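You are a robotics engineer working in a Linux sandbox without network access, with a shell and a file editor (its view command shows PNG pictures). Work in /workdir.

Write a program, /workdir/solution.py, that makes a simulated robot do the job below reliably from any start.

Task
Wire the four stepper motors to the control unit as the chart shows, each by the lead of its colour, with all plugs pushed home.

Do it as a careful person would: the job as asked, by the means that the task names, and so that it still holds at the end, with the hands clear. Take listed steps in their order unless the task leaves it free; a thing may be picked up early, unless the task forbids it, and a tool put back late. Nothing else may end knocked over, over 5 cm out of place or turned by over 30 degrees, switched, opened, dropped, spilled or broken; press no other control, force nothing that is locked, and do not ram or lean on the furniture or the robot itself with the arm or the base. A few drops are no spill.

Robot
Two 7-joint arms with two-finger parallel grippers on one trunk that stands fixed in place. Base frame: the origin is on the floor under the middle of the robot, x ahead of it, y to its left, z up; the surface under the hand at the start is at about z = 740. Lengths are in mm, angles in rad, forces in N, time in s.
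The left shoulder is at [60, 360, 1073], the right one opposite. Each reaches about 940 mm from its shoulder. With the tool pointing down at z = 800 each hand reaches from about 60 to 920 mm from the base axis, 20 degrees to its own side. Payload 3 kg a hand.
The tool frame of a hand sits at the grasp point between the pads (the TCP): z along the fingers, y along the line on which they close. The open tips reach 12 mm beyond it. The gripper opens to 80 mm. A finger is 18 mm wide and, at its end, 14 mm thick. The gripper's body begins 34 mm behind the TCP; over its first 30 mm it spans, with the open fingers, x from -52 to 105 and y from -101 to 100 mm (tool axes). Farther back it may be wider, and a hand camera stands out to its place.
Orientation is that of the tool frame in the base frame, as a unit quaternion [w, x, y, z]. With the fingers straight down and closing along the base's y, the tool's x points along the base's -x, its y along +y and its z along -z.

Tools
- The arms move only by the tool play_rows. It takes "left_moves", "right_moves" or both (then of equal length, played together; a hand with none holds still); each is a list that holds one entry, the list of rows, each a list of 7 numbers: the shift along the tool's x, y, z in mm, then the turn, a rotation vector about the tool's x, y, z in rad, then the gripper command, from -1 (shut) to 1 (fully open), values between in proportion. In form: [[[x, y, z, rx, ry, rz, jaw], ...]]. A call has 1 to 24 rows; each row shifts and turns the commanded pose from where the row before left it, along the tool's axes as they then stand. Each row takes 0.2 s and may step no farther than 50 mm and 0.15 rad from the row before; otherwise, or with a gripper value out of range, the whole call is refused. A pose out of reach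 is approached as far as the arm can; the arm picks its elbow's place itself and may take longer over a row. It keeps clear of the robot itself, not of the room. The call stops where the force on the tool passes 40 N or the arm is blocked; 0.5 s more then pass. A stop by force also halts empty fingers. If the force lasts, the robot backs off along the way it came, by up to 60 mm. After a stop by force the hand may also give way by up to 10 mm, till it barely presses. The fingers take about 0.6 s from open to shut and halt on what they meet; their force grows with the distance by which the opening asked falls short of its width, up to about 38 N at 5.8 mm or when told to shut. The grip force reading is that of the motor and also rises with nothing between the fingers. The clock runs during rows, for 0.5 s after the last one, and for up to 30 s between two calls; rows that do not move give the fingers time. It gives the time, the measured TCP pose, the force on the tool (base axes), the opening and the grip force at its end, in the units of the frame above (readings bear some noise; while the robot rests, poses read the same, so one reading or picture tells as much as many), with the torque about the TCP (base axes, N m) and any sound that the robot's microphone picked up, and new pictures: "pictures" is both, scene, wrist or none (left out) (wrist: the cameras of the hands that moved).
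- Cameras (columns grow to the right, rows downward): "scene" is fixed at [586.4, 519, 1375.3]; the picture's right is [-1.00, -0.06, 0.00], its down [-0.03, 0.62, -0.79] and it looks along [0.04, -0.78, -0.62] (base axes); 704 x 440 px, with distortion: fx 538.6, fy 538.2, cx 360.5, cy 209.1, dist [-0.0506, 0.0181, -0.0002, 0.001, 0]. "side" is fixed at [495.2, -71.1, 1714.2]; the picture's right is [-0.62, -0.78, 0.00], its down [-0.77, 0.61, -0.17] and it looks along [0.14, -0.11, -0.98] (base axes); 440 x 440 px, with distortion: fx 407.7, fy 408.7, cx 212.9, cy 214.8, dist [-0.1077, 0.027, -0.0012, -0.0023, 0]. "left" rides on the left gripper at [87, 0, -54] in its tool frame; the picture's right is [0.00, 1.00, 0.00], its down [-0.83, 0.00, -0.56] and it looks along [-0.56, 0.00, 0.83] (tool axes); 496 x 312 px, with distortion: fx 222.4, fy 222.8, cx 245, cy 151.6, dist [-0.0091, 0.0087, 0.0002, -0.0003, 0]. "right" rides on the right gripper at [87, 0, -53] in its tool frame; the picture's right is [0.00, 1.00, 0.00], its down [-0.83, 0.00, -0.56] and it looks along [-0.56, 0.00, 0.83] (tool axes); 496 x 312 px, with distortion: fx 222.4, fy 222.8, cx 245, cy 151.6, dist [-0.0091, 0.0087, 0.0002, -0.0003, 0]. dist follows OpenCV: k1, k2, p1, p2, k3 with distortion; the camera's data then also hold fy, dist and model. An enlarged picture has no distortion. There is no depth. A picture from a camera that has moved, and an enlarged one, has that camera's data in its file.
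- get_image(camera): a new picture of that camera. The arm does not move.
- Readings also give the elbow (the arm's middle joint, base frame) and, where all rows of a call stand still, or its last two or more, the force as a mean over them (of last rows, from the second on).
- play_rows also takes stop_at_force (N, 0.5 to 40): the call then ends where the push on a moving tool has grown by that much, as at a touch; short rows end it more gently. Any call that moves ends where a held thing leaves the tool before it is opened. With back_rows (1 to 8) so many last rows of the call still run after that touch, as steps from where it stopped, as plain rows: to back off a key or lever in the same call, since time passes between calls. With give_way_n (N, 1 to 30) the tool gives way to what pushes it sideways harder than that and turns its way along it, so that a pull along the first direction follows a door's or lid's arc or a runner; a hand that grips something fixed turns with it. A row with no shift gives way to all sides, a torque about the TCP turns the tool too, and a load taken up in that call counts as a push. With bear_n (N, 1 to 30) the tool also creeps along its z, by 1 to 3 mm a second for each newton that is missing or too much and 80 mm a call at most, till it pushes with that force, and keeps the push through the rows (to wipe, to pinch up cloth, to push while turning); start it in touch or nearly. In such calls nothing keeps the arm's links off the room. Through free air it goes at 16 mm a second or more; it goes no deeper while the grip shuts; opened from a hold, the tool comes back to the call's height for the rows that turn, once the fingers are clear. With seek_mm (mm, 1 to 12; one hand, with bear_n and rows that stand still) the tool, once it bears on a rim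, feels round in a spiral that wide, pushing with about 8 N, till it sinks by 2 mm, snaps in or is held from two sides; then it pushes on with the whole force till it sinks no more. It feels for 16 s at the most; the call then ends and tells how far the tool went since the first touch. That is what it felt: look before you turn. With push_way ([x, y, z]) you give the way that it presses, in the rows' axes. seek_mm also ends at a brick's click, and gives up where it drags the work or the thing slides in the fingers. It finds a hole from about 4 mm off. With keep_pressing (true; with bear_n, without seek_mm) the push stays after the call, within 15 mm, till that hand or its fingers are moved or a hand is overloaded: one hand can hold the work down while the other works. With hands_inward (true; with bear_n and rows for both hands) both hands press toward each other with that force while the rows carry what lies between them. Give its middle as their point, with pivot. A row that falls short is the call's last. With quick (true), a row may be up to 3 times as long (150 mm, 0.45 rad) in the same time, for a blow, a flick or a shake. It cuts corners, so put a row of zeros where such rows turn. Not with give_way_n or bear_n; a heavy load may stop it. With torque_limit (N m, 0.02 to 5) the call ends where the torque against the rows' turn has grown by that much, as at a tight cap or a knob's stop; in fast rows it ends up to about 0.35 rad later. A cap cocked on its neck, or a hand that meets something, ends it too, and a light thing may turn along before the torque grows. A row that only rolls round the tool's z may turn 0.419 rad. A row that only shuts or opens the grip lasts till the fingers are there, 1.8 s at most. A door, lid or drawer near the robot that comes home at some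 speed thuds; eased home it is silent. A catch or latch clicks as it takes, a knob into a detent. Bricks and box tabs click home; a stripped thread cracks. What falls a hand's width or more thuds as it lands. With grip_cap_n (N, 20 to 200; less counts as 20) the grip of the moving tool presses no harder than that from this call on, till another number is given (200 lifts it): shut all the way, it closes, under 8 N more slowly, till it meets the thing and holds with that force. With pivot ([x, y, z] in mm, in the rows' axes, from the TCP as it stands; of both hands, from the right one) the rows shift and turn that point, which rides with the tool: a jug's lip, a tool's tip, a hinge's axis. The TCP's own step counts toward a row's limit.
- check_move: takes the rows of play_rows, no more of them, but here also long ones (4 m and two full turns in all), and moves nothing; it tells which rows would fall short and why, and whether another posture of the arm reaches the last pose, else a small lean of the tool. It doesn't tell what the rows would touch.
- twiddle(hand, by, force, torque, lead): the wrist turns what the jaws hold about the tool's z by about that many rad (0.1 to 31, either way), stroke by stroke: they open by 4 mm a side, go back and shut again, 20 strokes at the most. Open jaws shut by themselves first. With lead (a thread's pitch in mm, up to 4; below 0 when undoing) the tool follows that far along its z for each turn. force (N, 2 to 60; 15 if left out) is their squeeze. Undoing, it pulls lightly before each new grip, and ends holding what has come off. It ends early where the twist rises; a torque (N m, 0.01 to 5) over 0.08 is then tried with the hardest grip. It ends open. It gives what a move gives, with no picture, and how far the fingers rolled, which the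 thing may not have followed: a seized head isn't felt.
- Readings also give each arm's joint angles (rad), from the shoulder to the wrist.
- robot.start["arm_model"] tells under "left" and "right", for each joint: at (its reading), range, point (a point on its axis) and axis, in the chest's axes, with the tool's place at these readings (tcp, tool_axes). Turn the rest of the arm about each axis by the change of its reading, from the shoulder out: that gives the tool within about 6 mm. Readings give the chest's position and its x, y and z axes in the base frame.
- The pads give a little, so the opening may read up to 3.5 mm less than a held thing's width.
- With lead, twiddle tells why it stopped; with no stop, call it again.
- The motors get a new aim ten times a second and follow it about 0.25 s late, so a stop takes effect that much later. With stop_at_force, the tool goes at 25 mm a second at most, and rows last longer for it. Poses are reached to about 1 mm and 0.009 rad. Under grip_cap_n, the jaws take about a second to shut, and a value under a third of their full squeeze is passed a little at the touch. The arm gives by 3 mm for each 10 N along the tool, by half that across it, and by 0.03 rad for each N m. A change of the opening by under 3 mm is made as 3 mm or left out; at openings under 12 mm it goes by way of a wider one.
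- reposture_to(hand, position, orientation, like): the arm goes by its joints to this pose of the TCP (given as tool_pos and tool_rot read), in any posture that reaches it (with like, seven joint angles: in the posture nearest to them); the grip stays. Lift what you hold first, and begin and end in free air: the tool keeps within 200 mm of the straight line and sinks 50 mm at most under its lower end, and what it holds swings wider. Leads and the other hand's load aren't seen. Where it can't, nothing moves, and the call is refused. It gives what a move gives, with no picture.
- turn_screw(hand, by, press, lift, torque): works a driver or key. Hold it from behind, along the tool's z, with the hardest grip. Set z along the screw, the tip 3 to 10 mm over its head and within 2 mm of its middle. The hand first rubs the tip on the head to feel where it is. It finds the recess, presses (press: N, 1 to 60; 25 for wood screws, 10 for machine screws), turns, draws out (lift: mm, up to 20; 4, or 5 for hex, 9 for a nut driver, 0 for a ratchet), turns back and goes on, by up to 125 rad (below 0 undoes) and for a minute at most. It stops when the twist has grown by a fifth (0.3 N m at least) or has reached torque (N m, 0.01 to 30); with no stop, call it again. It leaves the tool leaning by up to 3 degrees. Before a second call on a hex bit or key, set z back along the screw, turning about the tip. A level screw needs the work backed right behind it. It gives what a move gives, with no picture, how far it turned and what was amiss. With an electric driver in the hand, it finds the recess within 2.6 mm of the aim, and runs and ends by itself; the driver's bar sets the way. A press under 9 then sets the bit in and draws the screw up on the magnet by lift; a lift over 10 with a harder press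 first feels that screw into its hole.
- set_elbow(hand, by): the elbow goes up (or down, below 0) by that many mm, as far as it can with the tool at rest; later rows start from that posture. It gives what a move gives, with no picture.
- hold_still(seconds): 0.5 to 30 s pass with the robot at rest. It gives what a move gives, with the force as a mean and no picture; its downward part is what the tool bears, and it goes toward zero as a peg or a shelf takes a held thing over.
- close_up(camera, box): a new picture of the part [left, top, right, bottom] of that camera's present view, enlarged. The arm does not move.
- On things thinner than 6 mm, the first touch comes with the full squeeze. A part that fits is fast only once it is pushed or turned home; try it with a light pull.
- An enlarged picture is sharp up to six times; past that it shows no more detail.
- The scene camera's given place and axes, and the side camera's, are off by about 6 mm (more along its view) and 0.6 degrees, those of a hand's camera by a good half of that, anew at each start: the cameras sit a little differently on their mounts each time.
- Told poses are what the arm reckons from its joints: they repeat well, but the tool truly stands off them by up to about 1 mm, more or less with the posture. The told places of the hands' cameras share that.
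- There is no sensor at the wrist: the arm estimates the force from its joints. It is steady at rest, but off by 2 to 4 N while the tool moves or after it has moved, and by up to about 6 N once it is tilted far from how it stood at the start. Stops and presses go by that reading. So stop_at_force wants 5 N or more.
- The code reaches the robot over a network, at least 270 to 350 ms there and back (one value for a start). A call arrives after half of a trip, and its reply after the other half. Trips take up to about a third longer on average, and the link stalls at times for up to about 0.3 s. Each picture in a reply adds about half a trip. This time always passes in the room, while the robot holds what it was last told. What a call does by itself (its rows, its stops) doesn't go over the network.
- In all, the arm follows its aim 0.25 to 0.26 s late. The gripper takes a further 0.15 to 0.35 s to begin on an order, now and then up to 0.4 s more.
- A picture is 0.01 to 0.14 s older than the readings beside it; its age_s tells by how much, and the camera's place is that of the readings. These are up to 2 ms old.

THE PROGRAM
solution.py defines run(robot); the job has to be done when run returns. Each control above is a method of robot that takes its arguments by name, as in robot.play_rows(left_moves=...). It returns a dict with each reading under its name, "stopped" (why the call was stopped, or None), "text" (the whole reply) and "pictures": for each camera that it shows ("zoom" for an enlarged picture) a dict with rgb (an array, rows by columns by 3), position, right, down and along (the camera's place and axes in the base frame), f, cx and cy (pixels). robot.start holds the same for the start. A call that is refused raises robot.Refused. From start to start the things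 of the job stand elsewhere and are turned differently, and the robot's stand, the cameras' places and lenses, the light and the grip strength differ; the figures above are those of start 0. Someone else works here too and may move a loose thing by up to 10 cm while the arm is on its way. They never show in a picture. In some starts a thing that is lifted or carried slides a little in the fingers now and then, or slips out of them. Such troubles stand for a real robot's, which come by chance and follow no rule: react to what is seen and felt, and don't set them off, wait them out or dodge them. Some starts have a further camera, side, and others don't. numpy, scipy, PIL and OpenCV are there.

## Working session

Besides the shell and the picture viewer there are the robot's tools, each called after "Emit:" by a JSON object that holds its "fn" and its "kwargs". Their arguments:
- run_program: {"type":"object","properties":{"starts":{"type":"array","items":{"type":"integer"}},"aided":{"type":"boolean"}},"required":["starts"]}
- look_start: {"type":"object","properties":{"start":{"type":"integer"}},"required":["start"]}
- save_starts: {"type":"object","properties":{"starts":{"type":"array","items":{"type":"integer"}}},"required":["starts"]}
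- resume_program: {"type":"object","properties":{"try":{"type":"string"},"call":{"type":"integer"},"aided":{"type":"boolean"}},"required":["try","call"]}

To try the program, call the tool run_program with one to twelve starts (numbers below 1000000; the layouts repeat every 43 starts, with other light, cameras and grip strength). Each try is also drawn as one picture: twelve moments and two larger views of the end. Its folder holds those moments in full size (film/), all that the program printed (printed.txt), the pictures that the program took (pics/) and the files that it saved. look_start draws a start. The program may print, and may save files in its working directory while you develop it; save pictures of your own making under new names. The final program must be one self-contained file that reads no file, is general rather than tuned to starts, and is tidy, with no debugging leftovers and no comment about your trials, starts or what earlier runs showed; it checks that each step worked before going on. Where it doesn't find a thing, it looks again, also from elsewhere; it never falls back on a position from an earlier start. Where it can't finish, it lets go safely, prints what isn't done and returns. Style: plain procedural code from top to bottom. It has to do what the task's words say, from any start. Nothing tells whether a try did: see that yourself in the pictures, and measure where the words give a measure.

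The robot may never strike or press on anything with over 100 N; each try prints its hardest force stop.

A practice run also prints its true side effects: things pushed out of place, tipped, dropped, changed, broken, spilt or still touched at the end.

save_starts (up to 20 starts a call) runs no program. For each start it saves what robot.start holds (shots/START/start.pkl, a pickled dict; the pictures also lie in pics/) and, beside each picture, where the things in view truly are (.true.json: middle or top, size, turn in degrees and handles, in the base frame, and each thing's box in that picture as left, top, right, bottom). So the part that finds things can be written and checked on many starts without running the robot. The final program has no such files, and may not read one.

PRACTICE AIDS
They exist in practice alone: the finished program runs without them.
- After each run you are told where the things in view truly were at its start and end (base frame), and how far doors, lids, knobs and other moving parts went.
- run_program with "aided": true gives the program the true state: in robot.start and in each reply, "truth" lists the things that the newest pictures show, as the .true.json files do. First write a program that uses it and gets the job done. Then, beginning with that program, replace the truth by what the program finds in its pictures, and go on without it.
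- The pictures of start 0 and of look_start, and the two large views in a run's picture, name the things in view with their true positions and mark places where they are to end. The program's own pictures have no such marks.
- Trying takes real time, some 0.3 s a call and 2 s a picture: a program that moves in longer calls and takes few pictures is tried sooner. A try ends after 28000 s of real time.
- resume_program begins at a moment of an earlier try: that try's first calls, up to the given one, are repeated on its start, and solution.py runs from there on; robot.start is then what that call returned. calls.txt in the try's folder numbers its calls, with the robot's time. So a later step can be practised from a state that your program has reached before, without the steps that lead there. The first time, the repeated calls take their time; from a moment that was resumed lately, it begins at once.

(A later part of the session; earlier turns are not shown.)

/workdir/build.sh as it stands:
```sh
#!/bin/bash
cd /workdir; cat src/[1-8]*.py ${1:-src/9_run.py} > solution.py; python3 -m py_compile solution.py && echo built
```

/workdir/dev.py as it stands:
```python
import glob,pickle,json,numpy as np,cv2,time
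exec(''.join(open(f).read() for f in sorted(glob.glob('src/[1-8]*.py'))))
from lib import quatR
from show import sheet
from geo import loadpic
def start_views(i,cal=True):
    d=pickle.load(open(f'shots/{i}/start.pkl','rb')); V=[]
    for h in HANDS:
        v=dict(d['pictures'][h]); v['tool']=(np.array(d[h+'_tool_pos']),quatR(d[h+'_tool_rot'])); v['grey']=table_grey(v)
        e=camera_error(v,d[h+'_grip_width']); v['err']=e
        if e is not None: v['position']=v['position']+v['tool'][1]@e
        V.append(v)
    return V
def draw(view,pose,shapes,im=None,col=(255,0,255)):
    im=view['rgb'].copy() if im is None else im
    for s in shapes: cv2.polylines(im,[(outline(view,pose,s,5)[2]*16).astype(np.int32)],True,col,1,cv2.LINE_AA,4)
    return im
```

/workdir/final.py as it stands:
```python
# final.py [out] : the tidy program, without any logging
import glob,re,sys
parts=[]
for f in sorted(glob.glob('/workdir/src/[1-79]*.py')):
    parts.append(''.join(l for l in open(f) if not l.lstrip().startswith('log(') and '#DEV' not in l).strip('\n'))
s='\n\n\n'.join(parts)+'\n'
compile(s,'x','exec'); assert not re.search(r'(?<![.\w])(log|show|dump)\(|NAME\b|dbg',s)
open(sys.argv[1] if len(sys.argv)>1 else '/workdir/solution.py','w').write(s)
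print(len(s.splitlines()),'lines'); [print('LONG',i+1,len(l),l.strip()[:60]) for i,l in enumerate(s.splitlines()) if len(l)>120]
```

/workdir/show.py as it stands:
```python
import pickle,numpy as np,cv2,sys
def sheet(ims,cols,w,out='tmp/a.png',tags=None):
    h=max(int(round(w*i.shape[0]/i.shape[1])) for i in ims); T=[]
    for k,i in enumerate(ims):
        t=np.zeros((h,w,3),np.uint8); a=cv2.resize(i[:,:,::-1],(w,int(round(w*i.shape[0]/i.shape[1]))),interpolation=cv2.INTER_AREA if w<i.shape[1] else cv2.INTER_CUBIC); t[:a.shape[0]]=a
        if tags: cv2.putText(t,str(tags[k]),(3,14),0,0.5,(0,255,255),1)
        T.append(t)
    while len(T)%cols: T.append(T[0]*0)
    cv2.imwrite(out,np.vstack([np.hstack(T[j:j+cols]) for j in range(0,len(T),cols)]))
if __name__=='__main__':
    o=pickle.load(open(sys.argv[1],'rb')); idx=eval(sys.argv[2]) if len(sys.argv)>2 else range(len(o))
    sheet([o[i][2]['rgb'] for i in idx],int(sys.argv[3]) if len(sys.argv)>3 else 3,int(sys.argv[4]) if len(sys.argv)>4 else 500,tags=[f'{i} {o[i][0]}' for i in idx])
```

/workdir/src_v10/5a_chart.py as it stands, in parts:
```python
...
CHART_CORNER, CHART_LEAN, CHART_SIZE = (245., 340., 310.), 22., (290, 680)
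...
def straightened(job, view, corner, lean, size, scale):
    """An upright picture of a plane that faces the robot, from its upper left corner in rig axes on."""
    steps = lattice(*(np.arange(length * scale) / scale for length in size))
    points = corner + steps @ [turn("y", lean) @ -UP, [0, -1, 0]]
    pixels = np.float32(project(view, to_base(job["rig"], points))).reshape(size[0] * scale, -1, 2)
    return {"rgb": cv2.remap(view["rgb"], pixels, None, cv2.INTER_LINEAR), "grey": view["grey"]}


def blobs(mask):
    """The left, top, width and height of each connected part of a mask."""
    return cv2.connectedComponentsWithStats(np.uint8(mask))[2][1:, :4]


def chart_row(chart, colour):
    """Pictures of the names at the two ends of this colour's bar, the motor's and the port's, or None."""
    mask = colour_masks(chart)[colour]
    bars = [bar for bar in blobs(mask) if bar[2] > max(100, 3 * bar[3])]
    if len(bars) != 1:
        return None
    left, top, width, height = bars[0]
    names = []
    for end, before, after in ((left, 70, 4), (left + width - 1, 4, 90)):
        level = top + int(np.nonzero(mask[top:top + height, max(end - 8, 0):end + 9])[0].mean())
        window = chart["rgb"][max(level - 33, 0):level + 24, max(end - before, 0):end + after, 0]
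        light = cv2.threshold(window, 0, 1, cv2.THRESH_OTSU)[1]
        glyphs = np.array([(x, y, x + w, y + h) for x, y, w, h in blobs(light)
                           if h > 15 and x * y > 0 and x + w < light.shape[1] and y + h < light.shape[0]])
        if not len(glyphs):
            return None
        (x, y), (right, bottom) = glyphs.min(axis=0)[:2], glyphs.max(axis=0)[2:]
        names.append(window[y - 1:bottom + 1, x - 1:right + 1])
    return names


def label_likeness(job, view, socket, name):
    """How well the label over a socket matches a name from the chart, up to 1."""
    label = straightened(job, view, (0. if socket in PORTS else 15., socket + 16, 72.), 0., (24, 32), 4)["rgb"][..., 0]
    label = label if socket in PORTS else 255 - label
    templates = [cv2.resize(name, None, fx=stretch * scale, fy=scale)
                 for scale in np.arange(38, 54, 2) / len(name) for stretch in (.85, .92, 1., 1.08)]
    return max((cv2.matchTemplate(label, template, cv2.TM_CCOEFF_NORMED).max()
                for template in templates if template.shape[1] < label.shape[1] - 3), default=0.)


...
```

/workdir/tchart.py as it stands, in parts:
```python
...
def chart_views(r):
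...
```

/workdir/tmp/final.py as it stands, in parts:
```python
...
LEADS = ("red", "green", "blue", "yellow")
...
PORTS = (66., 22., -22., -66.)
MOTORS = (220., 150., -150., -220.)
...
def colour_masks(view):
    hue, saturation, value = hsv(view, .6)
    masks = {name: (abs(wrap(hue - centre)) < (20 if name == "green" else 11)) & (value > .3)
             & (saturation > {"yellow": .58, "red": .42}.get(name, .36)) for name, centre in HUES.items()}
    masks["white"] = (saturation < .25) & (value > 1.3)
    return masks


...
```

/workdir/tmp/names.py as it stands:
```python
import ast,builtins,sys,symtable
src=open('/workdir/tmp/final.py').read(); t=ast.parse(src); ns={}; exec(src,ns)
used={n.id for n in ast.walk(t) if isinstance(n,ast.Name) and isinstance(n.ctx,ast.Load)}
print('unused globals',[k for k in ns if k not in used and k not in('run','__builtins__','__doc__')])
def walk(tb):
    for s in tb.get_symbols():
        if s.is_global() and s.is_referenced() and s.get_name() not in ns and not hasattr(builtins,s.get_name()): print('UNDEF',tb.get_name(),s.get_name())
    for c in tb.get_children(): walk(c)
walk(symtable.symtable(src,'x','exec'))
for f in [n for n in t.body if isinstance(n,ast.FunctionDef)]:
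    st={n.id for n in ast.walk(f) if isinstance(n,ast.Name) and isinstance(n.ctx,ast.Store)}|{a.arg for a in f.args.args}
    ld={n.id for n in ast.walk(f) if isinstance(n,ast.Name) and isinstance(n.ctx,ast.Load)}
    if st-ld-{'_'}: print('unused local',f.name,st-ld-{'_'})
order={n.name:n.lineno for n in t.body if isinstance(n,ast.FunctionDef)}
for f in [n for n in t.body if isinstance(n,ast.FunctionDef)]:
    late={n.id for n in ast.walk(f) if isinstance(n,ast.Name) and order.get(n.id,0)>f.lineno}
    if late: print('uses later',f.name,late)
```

View /workdir/tmp/a.png

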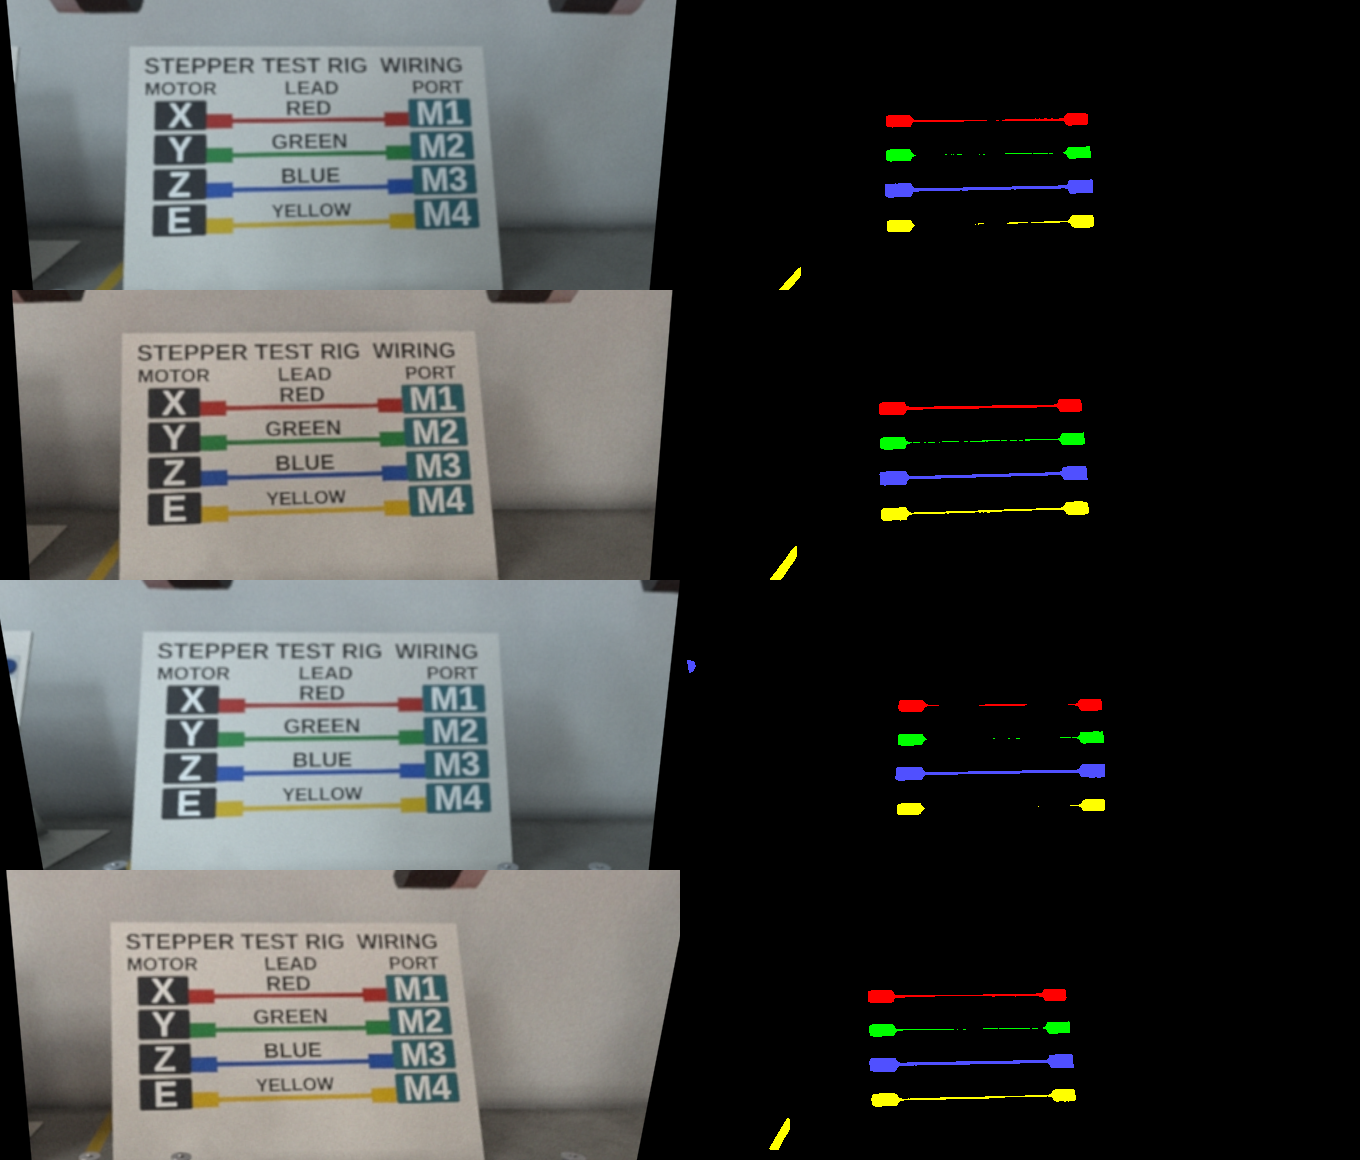

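```bash
cd /workdir && python3 - <<'EOF'
import re
p='src/5a_chart.py'; s=open(p).read()
a=s.index('def chart_row'); b=s.index('def label_likeness')
s=s[:a]+'''def name_in(window):
    """The part of a picture that holds light letters on a dark field, or None."""
    middle = cv2.threshold(window, 0, 1, cv2.THRESH_OTSU)[0]
    height, width = window.shape
    glyphs = np.array([(x, y, x + w, y + h) for level in np.linspace(middle, window.max(), 8)[:4]
                       for x, y, w, h in blobs(window > level)
                       if h > 15 and x * y > 0 and x + w < width and y + h < height])
    if not len(glyphs):
        return None
    (x, y), (right, bottom) = glyphs.min(axis=0)[:2], glyphs.max(axis=0)[2:]
    return window[y - 1:bottom + 1, x - 1:right + 1]


def chart_row(chart, colour):
    """Pictures of the names beside this colour's two plug symbols, the motor's and the port's, or None."""
    symbols = blobs(cv2.morphologyEx(np.uint8(colour_masks(chart)[colour]), cv2.MORPH_OPEN, np.ones((9, 15))))
    pairs = [(first, second) for first, second in itertools.permutations(symbols, 2)
             if 140 < second[0] - first[0] < 230 and abs(second[1] - first[1]) < 20]
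    if len(pairs) != 1:
        return None
    names = []
    for (left, top, width, height), side in zip(pairs[0], (0, 1)):
        start, stop = (left + width - 5, left + width + 89) if side else (max(left - 70, 0), left + 4)
        level = top + height // 2
        names.append(name_in(chart["rgb"][max(level - 33, 0):level + 24, start:stop, 0]))
    return None if any(name is None for name in names) else names


'''+s[b:]
open(p,'w').write(s)
EOF
cat > tchart2.py <<'EOF'
from tchart import *
import collections
RIGHT={'red':(150.,66.),'green':(-220.,22.),'blue':(220.,-22.),'yellow':(-150.,-66.)}
def blur(v,s): return dict(v,rgb=cv2.GaussianBlur(v['rgb'],(0,0),s*v['f']/222.)) if s else v
C=collections.Counter(); worst={}
for r in sys.argv[2:]:
    try: job,out=chart_views(r)
    except Exception as e: continue
    for s in map(float,sys.argv[1].split(',')):
        for v,labels in out:
            chart=straightened(job,blur(v,s),CHART_CORNER,CHART_LEAN,CHART_SIZE,1)
            rows=[chart_row(chart,c) for c in LEADS]
            if None in rows: C[s,'none']+=1; print(r,s,'NONE',[x is None for x in rows]); continue
            if len(labels)<4: C[s,'rows']+=1; print(r,s,[[n.shape for n in row] for row in rows]); continue
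            scores=np.zeros((2,4,4)); k=0
            for side,sockets in enumerate((MOTORS,PORTS)):
                for first in (0,2):
                    w=blur(labels[k],s); k+=1
                    scores[side,:,first:first+2]+=[[label_likeness(job,w,so,row[side]) for so in sockets[first:first+2]] for row in rows]
            motors,ports=(linear_sum_assignment(-p)[1] for p in scores)
            ok={c:(MOTORS[i],PORTS[k]) for c,i,k in zip(LEADS,motors,ports)}==RIGHT
            sure=np.array_equal(scores.argmax(axis=2),[motors,ports]) and scores.max(axis=2).min()>.7
            C[s,'ok' if ok else 'WRONG','sure' if sure else 'unsure']+=1
            m=(np.sort(scores,axis=2)[...,-1]-np.sort(scores,axis=2)[...,-2]).min(); worst[s]=min(worst.get(s,9),m)
            if not ok or not sure: print(r,s,ok,sure,[[n.shape for n in row] for row in rows])
print(sorted(C.items()),worst)
EOF
OMP_NUM_THREADS=1 python3 tchart2.py 0,.5,.8 runs/049_start601; OMP_NUM_THREADS=1 timeout 550 python3 tchart2.py 0,.7,1.1 runs/03[169]_* runs/04[3-7]_* | tail -40 | cut -c1-200
```

```text
runs/049_start601 0.0 [[(28, 24), (27, 47)], [(28, 24), (27, 47)], [(28, 23), (28, 47)], [(28, 24), (28, 49)]]
runs/049_start601 0.0 [[(28, 24), (26, 47)], [(28, 24), (27, 48)], [(28, 24), (27, 47)], [(29, 24), (28, 49)]]
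runs/049_start601 0.0 [[(27, 25), (26, 46)], [(27, 24), (26, 47)], [(28, 24), (26, 46)], [(28, 24), (27, 50)]]
runs/049_start601 0.0 [[(27, 24), (26, 47)], [(28, 24), (26, 47)], [(28, 23), (26, 46)], [(28, 24), (28, 49)]]
runs/049_start601 0.5 [[(28, 23), (25, 46)], [(28, 23), (27, 46)], [(29, 23), (26, 46)], [(28, 24), (28, 48)]]
runs/049_start601 0.5 [[(27, 24), (26, 46)], [(28, 24), (28, 47)], [(29, 23), (28, 47)], [(29, 24), (28, 49)]]
runs/049_start601 0.5 [[(27, 23), (25, 45)], [(27, 24), (28, 46)], [(29, 24), (27, 46)], [(28, 24), (27, 48)]]
runs/049_start601 0.5 [[(26, 22), (26, 46)], [(27, 23), (28, 46)], [(28, 22), (27, 46)], [(28, 24), (27, 48)]]
runs/049_start601 0.8 [[(26, 21), (26, 43)], [(26, 21), (26, 45)], [(29, 21), (26, 46)], [(28, 23), (26, 47)]]
runs/049_start601 0.8 [[(26, 21), (27, 46)], [(26, 22), (27, 45)], [(28, 22), (28, 45)], [(27, 22), (27, 47)]]
runs/049_start601 0.8 [[(26, 21), (26, 43)], [(26, 22), (25, 44)], [(28, 22), (25, 45)], [(28, 23), (26, 47)]]
runs/049_start601 0.8 [[(24, 20), (26, 44)], [(24, 20), (26, 43)], [(27, 21), (27, 45)], [(28, 22), (26, 47)]]
[((0.0, 'rows'), 4), ((0.5, 'rows'), 4), ((0.8, 'rows'), 4)] {}
runs/039_start223 1.1 True False [[(24, 18), (24, 41)], [(24, 19), (32, 45)], [(28, 20), (27, 46)], [(27, 19), (26, 48)]]
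runs/043_start232 1.1 True False [[(26, 21), (29, 49)], [(27, 21), (29, 50)], [(29, 21), (29, 51)], [(29, 21), (29, 52)]]
runs/043_start233 0.7 True False [[(28, 25), (31, 57)], [(28, 23), (31, 56)], [(30, 24), (32, 57)], [(30, 24), (34, 60)]]
runs/043_start233 1.1 True False [[(26, 21), (30, 53)], [(26, 19), (32, 55)], [(28, 21), (33, 56)], [(29, 21), (33, 58)]]
runs/043_start235 1.1 True False [[(26, 22), (22, 23)], [(28, 21), (30, 42)], [(28, 18), (28, 43)], [(29, 21), (25, 44)]]
runs/044_start270 1.1 True False [[(25, 20), (29, 48)], [(26, 20), (31, 49)], [(27, 20), (31, 50)], [(28, 20), (29, 52)]]
runs/044_start323 1.1 True False [[(25, 20), (26, 45)], [(29, 22), (30, 48)], [(30, 22), (29, 51)], [(29, 21), (27, 53)]]
runs/044_start399 1.1 True False [[(25, 20), (28, 47)], [(26, 19), (28, 48)], [(27, 20), (29, 50)], [(29, 21), (28, 51)]]
runs/045_start444 0.0 [[(28, 26), (29, 54)], [(28, 24), (30, 54)], [(30, 25), (31, 53)], [(30, 26), (32, 56)]]
runs/045_start444 0.7 [[(28, 24), (29, 52)], [(28, 22), (30, 53)], [(30, 23), (31, 53)], [(31, 25), (31, 56)]]
runs/045_start444 1.1 [[(24, 19), (29, 48)], [(26, 19), (31, 51)], [(28, 21), (31, 52)], [(30, 21), (30, 53)]]
runs/045_start444 1.1 True False [[(26, 22), (30, 51)], [(27, 21), (30, 52)], [(30, 23), (31, 52)], [(29, 22), (30, 55)]]
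runs/045_start485 0.0 [[(27, 24), (28, 52)], [(28, 24), (29, 52)], [(28, 24), (29, 51)], [(29, 24), (30, 55)]]
runs/045_start485 0.7 [[(26, 22), (30, 52)], [(28, 22), (29, 51)], [(29, 22), (30, 51)], [(29, 23), (30, 54)]]
runs/045_start485 1.1 [[(23, 18), (29, 47)], [(24, 19), (29, 49)], [(30, 20), (30, 50)], [(28, 20), (34, 53)]]
runs/045_start485 1.1 True False [[(23, 18), (29, 48)], [(25, 19), (28, 50)], [(28, 20), (30, 51)], [(37, 35), (29, 53)]]
runs/045_start528 1.1 True False [[(25, 20), (29, 47)], [(23, 19), (36, 54)], [(28, 21), (30, 50)], [(28, 19), (30, 52)]]
runs/046_start239 1.1 True False [[(23, 18), (28, 47)], [(24, 18), (28, 50)], [(27, 20), (29, 49)], [(28, 20), (29, 52)]]
runs/046_start243 1.1 True False [[(27, 21), (29, 51)], [(27, 21), (29, 51)], [(28, 21), (31, 53)], [(30, 23), (30, 55)]]
runs/046_start245 1.1 True False [[(26, 21), (26, 44)], [(27, 21), (28, 47)], [(29, 20), (28, 48)], [(28, 21), (26, 49)]]
runs/046_start248 1.1 True False [[(26, 21), (30, 52)], [(25, 19), (38, 61)], [(29, 20), (32, 55)], [(36, 22), (32, 57)]]
runs/046_start249 1.1 True False [[(24, 20), (30, 52)], [(25, 18), (32, 54)], [(27, 20), (32, 54)], [(28, 20), (33, 56)]]
runs/047_start251 1.1 True False [[(26, 20), (28, 48)], [(26, 20), (28, 48)], [(29, 21), (28, 49)], [(30, 22), (27, 51)]]
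runs/047_start252 0.0 [[(27, 24), (30, 54)], [(27, 22), (31, 54)], [(28, 23), (31, 54)], [(28, 24), (33, 56)]]
runs/047_start252 0.7 [[(24, 21), (31, 52)], [(25, 20), (31, 53)], [(27, 21), (33, 54)], [(28, 22), (33, 56)]]
runs/047_start252 1.1 [[(20, 15), (30, 48)], [(22, 15), (32, 52)], [(32, 19), (32, 52)], [(34, 23), (32, 53)]]
runs/047_start252 1.1 True False [[(24, 19), (29, 50)], [(26, 19), (32, 53)], [(26, 19), (33, 53)], [(34, 24), (33, 55)]]
runs/047_start254 1.1 True False [[(25, 19), (25, 44)], [(23, 18), (32, 47)], [(26, 19), (27, 48)], [(28, 20), (26, 49)]]
runs/047_start255 1.1 True False [[(24, 19), (26, 44)], [(27, 21), (34, 45)], [(28, 20), (27, 46)], [(29, 22), (25, 47)]]
runs/047_start256 1.1 True False [[(30, 24), (29, 50)], [(30, 25), (29, 52)], [(31, 23), (30, 53)], [(32, 25), (29, 54)]]
runs/047_start257 1.1 True False [[(24, 19), (23, 41)], [(24, 19), (33, 43)], [(28, 19), (27, 44)], [(27, 20), (26, 46)]]
runs/047_start262 1.1 True False [[(27, 21), (28, 48)], [(26, 20), (30, 51)], [(29, 21), (29, 52)], [(29, 21), (28, 54)]]
runs/047_start264 1.1 True False [[(23, 19), (23, 41)], [(24, 20), (32, 43)], [(28, 20), (26, 44)], [(29, 21), (25, 46)]]
runs/047_start267 0.0 [[(30, 28), (28, 50)], [(30, 28), (29, 50)], [(31, 27), (29, 49)], [(31, 27), (30, 51)]]
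runs/047_start267 0.7 [[(28, 24), (26, 48)], [(30, 24), (28, 48)], [(31, 25), (28, 47)], [(32, 27), (29, 49)]]
runs/047_start267 1.1 NONE [False, False, True, False]
runs/047_start267 1.1 True False [[(26, 22), (27, 45)], [(29, 23), (26, 45)], [(32, 23), (26, 45)], [(30, 24), (27, 48)]]
runs/047_start271 1.1 True False [[(26, 22), (26, 45)], [(27, 21), (28, 44)], [(31, 22), (27, 46)], [(31, 23), (26, 48)]]
runs/047_start276 1.1 True False [[(24, 19), (30, 52)], [(26, 20), (38, 58)], [(34, 21), (32, 55)], [(37, 36), (33, 58)]]
[((0.0, 'ok', 'sure'), 92), ((0.0, 'rows'), 8), ((0.7, 'ok', 'sure'), 89), ((0.7, 'ok', 'unsure'), 3), ((0.7, 'rows'), 8), ((1.1, 'WRONG', 'unsure'), 1), ((1.1, 'none'), 1), ((1.1, 'ok', 'sure'), 52),
```

Emit:
{"fn": "save_starts", "kwargs": {"starts": [700,701,702,703,704,705,706,707,708,709,710,711,712,713,714,715,716,717,718,719]}}

```text
shots/700: start.pkl, pics/000_scene.true.json, pics/000_right.true.json, pics/000_left.true.json, pics/000_side.true.json
shots/701: start.pkl, pics/000_scene.true.json, pics/000_right.true.json, pics/000_left.true.json, pics/000_side.true.json
shots/702: start.pkl, pics/000_scene.true.json, pics/000_right.true.json, pics/000_left.true.json, pics/000_side.true.json
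shots/703: start.pkl, pics/000_scene.true.json, pics/000_right.true.json, pics/000_left.true.json, pics/000_side.true.json
shots/704: start.pkl, pics/000_scene.true.json, pics/000_right.true.json, pics/000_left.true.json, pics/000_side.true.json
shots/705: start.pkl, pics/000_scene.true.json, pics/000_right.true.json, pics/000_left.true.json, pics/000_side.true.json
shots/706: start.pkl, pics/000_scene.true.json, pics/000_right.true.json, pics/000_left.true.json, pics/000_side.true.json
shots/707: start.pkl, pics/000_scene.true.json, pics/000_right.true.json, pics/000_left.true.json, pics/000_side.true.json
shots/708: start.pkl, pics/000_scene.true.json, pics/000_right.true.json, pics/000_left.true.json, pics/000_side.true.json
shots/709: start.pkl, pics/000_scene.true.json, pics/000_right.true.json, pics/000_left.true.json, pics/000_side.true.json
shots/710: start.pkl, pics/000_scene.true.json, pics/000_right.true.json, pics/000_left.true.json, pics/000_side.true.json
shots/711: start.pkl, pics/000_scene.true.json, pics/000_right.true.json, pics/000_left.true.json, pics/000_side.true.json
shots/712: start.pkl, pics/000_scene.true.json, pics/000_right.true.json, pics/000_left.true.json, pics/000_side.true.json
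shots/713: start.pkl, pics/000_scene.true.json, pics/000_right.true.json, pics/000_left.true.json, pics/000_side.true.json
shots/714: start.pkl, pics/000_scene.true.json, pics/000_right.true.json, pics/000_left.true.json, pics/000_side.true.json
shots/715: start.pkl, pics/000_scene.true.json, pics/000_right.true.json, pics/000_left.true.json, pics/000_side.true.json
shots/716: start.pkl, pics/000_scene.true.json, pics/000_right.true.json, pics/000_left.true.json, pics/000_side.true.json
shots/717: start.pkl, pics/000_scene.true.json, pics/000_right.true.json, pics/000_left.true.json, pics/000_side.true.json
shots/718: start.pkl, pics/000_scene.true.json, pics/000_right.true.json, pics/000_left.true.json, pics/000_side.true.json
shots/719: start.pkl, pics/000_scene.true.json, pics/000_right.true.json, pics/000_left.true.json, pics/000_side.true.json
```

Emit:
{"fn": "save_starts", "kwargs": {"starts": [720,721,722,723,724,725,726,727,728,729,730,731,732,733,734,735,736,737,738,739]}}

```text
shots/720: start.pkl, pics/000_scene.true.json, pics/000_right.true.json, pics/000_left.true.json, pics/000_side.true.json
shots/721: start.pkl, pics/000_scene.true.json, pics/000_right.true.json, pics/000_left.true.json, pics/000_side.true.json
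shots/722: start.pkl, pics/000_scene.true.json, pics/000_right.true.json, pics/000_left.true.json, pics/000_side.true.json
shots/723: start.pkl, pics/000_scene.true.json, pics/000_right.true.json, pics/000_left.true.json, pics/000_side.true.json
shots/724: start.pkl, pics/000_scene.true.json, pics/000_right.true.json, pics/000_left.true.json, pics/000_side.true.json
shots/725: start.pkl, pics/000_scene.true.json, pics/000_right.true.json, pics/000_left.true.json, pics/000_side.true.json
shots/726: start.pkl, pics/000_scene.true.json, pics/000_right.true.json, pics/000_left.true.json, pics/000_side.true.json
shots/727: start.pkl, pics/000_scene.true.json, pics/000_right.true.json, pics/000_left.true.json, pics/000_side.true.json
shots/728: start.pkl, pics/000_scene.true.json, pics/000_right.true.json, pics/000_left.true.json, pics/000_side.true.json
shots/729: start.pkl, pics/000_scene.true.json, pics/000_right.true.json, pics/000_left.true.json, pics/000_side.true.json
shots/730: start.pkl, pics/000_scene.true.json, pics/000_right.true.json, pics/000_left.true.json, pics/000_side.true.json
shots/731: start.pkl, pics/000_scene.true.json, pics/000_right.true.json, pics/000_left.true.json, pics/000_side.true.json
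shots/732: start.pkl, pics/000_scene.true.json, pics/000_right.true.json, pics/000_left.true.json, pics/000_side.true.json
shots/733: start.pkl, pics/000_scene.true.json, pics/000_right.true.json, pics/000_left.true.json, pics/000_side.true.json
shots/734: start.pkl, pics/000_scene.true.json, pics/000_right.true.json, pics/000_left.true.json, pics/000_side.true.json
shots/735: start.pkl, pics/000_scene.true.json, pics/000_right.true.json, pics/000_left.true.json, pics/000_side.true.json
shots/736: start.pkl, pics/000_scene.true.json, pics/000_right.true.json, pics/000_left.true.json, pics/000_side.true.json
shots/737: start.pkl, pics/000_scene.true.json, pics/000_right.true.json, pics/000_left.true.json, pics/000_side.true.json
shots/738: start.pkl, pics/000_scene.true.json, pics/000_right.true.json, pics/000_left.true.json, pics/000_side.true.json
shots/739: start.pkl, pics/000_scene.true.json, pics/000_right.true.json, pics/000_left.true.json, pics/000_side.true.json
```

Emit:
{"fn": "save_starts", "kwargs": {"starts": [740,741,742,743,744,745,746,747,748,749,750,751,752,753,754,755,756,757,758,759]}}

```text
shots/740: start.pkl, pics/000_scene.true.json, pics/000_right.true.json, pics/000_left.true.json, pics/000_side.true.json
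shots/741: start.pkl, pics/000_scene.true.json, pics/000_right.true.json, pics/000_left.true.json, pics/000_side.true.json
shots/742: start.pkl, pics/000_scene.true.json, pics/000_right.true.json, pics/000_left.true.json, pics/000_side.true.json
shots/743: start.pkl, pics/000_scene.true.json, pics/000_right.true.json, pics/000_left.true.json, pics/000_side.true.json
shots/744: start.pkl, pics/000_scene.true.json, pics/000_right.true.json, pics/000_left.true.json, pics/000_side.true.json
shots/745: start.pkl, pics/000_scene.true.json, pics/000_right.true.json, pics/000_left.true.json, pics/000_side.true.json
shots/746: start.pkl, pics/000_scene.true.json, pics/000_right.true.json, pics/000_left.true.json, pics/000_side.true.json
shots/747: start.pkl, pics/000_scene.true.json, pics/000_right.true.json, pics/000_left.true.json, pics/000_side.true.json
shots/748: start.pkl, pics/000_scene.true.json, pics/000_right.true.json, pics/000_left.true.json, pics/000_side.true.json
shots/749: start.pkl, pics/000_scene.true.json, pics/000_right.true.json, pics/000_left.true.json, pics/000_side.true.json
shots/750: start.pkl, pics/000_scene.true.json, pics/000_right.true.json, pics/000_left.true.json, pics/000_side.true.json
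shots/751: start.pkl, pics/000_scene.true.json, pics/000_right.true.json, pics/000_left.true.json, pics/000_side.true.json
shots/752: start.pkl, pics/000_scene.true.json, pics/000_right.true.json, pics/000_left.true.json, pics/000_side.true.json
shots/753: start.pkl, pics/000_scene.true.json, pics/000_right.true.json, pics/000_left.true.json, pics/000_side.true.json
shots/754: start.pkl, pics/000_scene.true.json, pics/000_right.true.json, pics/000_left.true.json, pics/000_side.true.json
shots/755: start.pkl, pics/000_scene.true.json, pics/000_right.true.json, pics/000_left.true.json, pics/000_side.true.json
shots/756: start.pkl, pics/000_scene.true.json, pics/000_right.true.json, pics/000_left.true.json, pics/000_side.true.json
shots/757: start.pkl, pics/000_scene.true.json, pics/000_right.true.json, pics/000_left.true.json, pics/000_side.true.json
shots/758: start.pkl, pics/000_scene.true.json, pics/000_right.true.json, pics/000_left.true.json, pics/000_side.true.json
shots/759: start.pkl, pics/000_scene.true.json, pics/000_right.true.json, pics/000_left.true.json, pics/000_side.true.json
```

Emit:
{"fn": "save_starts", "kwargs": {"starts": [760,761,762,763,764,765,766,767,768,769,770,771,772,773,774,775,776,777,778,779]}}

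```text
shots/760: start.pkl, pics/000_scene.true.json, pics/000_right.true.json, pics/000_left.true.json, pics/000_side.true.json
shots/761: start.pkl, pics/000_scene.true.json, pics/000_right.true.json, pics/000_left.true.json, pics/000_side.true.json
shots/762: start.pkl, pics/000_scene.true.json, pics/000_right.true.json, pics/000_left.true.json, pics/000_side.true.json
shots/763: start.pkl, pics/000_scene.true.json, pics/000_right.true.json, pics/000_left.true.json, pics/000_side.true.json
shots/764: start.pkl, pics/000_scene.true.json, pics/000_right.true.json, pics/000_left.true.json, pics/000_side.true.json
shots/765: start.pkl, pics/000_scene.true.json, pics/000_right.true.json, pics/000_left.true.json, pics/000_side.true.json
shots/766: start.pkl, pics/000_scene.true.json, pics/000_right.true.json, pics/000_left.true.json, pics/000_side.true.json
shots/767: start.pkl, pics/000_scene.true.json, pics/000_right.true.json, pics/000_left.true.json, pics/000_side.true.json
shots/768: start.pkl, pics/000_scene.true.json, pics/000_right.true.json, pics/000_left.true.json, pics/000_side.true.json
shots/769: start.pkl, pics/000_scene.true.json, pics/000_right.true.json, pics/000_left.true.json, pics/000_side.true.json
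shots/770: start.pkl, pics/000_scene.true.json, pics/000_right.true.json, pics/000_left.true.json, pics/000_side.true.json
shots/771: start.pkl, pics/000_scene.true.json, pics/000_right.true.json, pics/000_left.true.json, pics/000_side.true.json
shots/772: start.pkl, pics/000_scene.true.json, pics/000_right.true.json, pics/000_left.true.json, pics/000_side.true.json
shots/773: start.pkl, pics/000_scene.true.json, pics/000_right.true.json, pics/000_left.true.json, pics/000_side.true.json
shots/774: start.pkl, pics/000_scene.true.json, pics/000_right.true.json, pics/000_left.true.json, pics/000_side.true.json
shots/775: start.pkl, pics/000_scene.true.json, pics/000_right.true.json, pics/000_left.true.json, pics/000_side.true.json
shots/776: start.pkl, pics/000_scene.true.json, pics/000_right.true.json, pics/000_left.true.json, pics/000_side.true.json
shots/777: start.pkl, pics/000_scene.true.json, pics/000_right.true.json, pics/000_left.true.json, pics/000_side.true.json
shots/778: start.pkl, pics/000_scene.true.json, pics/000_right.true.json, pics/000_left.true.json, pics/000_side.true.json
shots/779: start.pkl, pics/000_scene.true.json, pics/000_right.true.json, pics/000_left.true.json, pics/000_side.true.json
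```

```bash
cd /workdir; cat > text.py <<'EOF'
from dev import *
R=[]
for i in [601,251]+list(range(700,780)):
    V=start_views(i); row=[i]
    for v in V:
        g=v['rgb'].astype(np.float32).mean(axis=2); lg=np.log(g+10)
        a=cv2.GaussianBlur(lg,(0,0),.6); b=cv2.GaussianBlur(lg,(0,0),2.)
        ga=np.hypot(*np.gradient(a)); gb=np.hypot(*np.gradient(b)); m=(gb>np.percentile(gb,97))&(ga==ndimage.maximum_filter(ga,3))
        sharp=np.median(ga[m]/gb[m])
        d=g-cv2.GaussianBlur(g,(0,0),1.5); noise=np.median(abs(d)/(g+5))*148
        gr=v['grey']; row+=[sharp,noise,gr.mean(),np.log(gr[0]/gr[2]),np.log(gr[1]**2/gr[0]/gr[2])/2, np.linalg.norm(v['err']) if v['err'] is not None else 99]
    R.append(row)
R=np.array(R); np.set_printoptions(precision=2,suppress=True,linewidth=150)
print(R[:2])
for k,n in enumerate(['sharp','noise','bright','r/b','g','err']):
    A=R[:,[1+k,7+k]]; lo=np.argsort(A.min(axis=1))[:4]; hi=np.argsort(-A.max(axis=1))[:4]
    print(n,'median %.2f'%np.median(A),'LOW',[(int(R[i,0]),*A[i].round(2).tolist()) for i in lo],'HIGH',[(int(R[i,0]),*A[i].round(2).tolist()) for i in hi])
EOF
OMP_NUM_THREADS=1 python3 text.py
```

```text
[[601.     2.05   2.08 107.67   0.1    0.01   5.21   1.92   1.44 100.33  -0.02   0.01   2.42]
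 [251.     2.38   1.45 106.     0.04   0.03   7.05   2.57   1.47  87.67   0.12   0.02   4.23]]
sharp median 2.40 LOW [(742, 2.52, 1.85), (712, 1.91, 1.86), (601, 2.05, 1.92), (766, 2.55, 1.93)] HIGH [(717, 2.95, 2.0), (737, 2.9, 2.53), (716, 2.18, 2.88), (764, 2.86, 2.2)]
noise median 1.66 LOW [(718, 1.24, 0.8), (766, 2.46, 0.82), (767, 1.94, 0.92), (754, 1.63, 0.94)] HIGH [(777, 3.53, 1.6), (717, 3.42, 1.12), (740, 3.18, 1.6), (761, 3.11, 1.48)]
bright median 94.83 LOW [(748, 98.0, 64.0), (777, 86.0, 67.33), (723, 107.33, 69.67), (728, 92.33, 70.0)] HIGH [(730, 131.33, 101.0), (718, 129.67, 117.67), (752, 122.0, 114.67), (706, 121.0, 110.33)]
r/b median 0.05 LOW [(755, -0.13, 0.03), (761, -0.08, 0.0), (776, -0.07, 0.02), (720, -0.06, 0.09)] HIGH [(703, 0.14, 0.25), (742, 0.14, 0.25), (709, 0.2, 0.11), (743, 0.19, 0.15)]
g median 0.03 LOW [(727, -0.01, 0.02), (766, 0.03, -0.01), (705, 0.05, -0.01), (714, 0.02, -0.0)] HIGH [(744, 0.04, 0.11), (709, 0.05, 0.08), (748, 0.03, 0.07), (729, 0.04, 0.07)]
err median 4.86 LOW [(758, 1.34, 0.72), (722, 7.13, 0.83), (771, 5.31, 1.15), (776, 1.28, 3.72)] HIGH [(708, 12.86, 7.41), (757, 11.74, 9.28), (733, 10.86, 2.53), (734, 2.34, 10.63)]
```

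```bash
cd /workdir && python3 final.py tmp/final.py; python3 tmp/names.py; ./build.sh && python3 -m py_compile solution.py
```

```text
1786 lines
unused globals []
UNDEF top hand
UNDEF top yaw
uses later falling_edges {'rise'}
built
```

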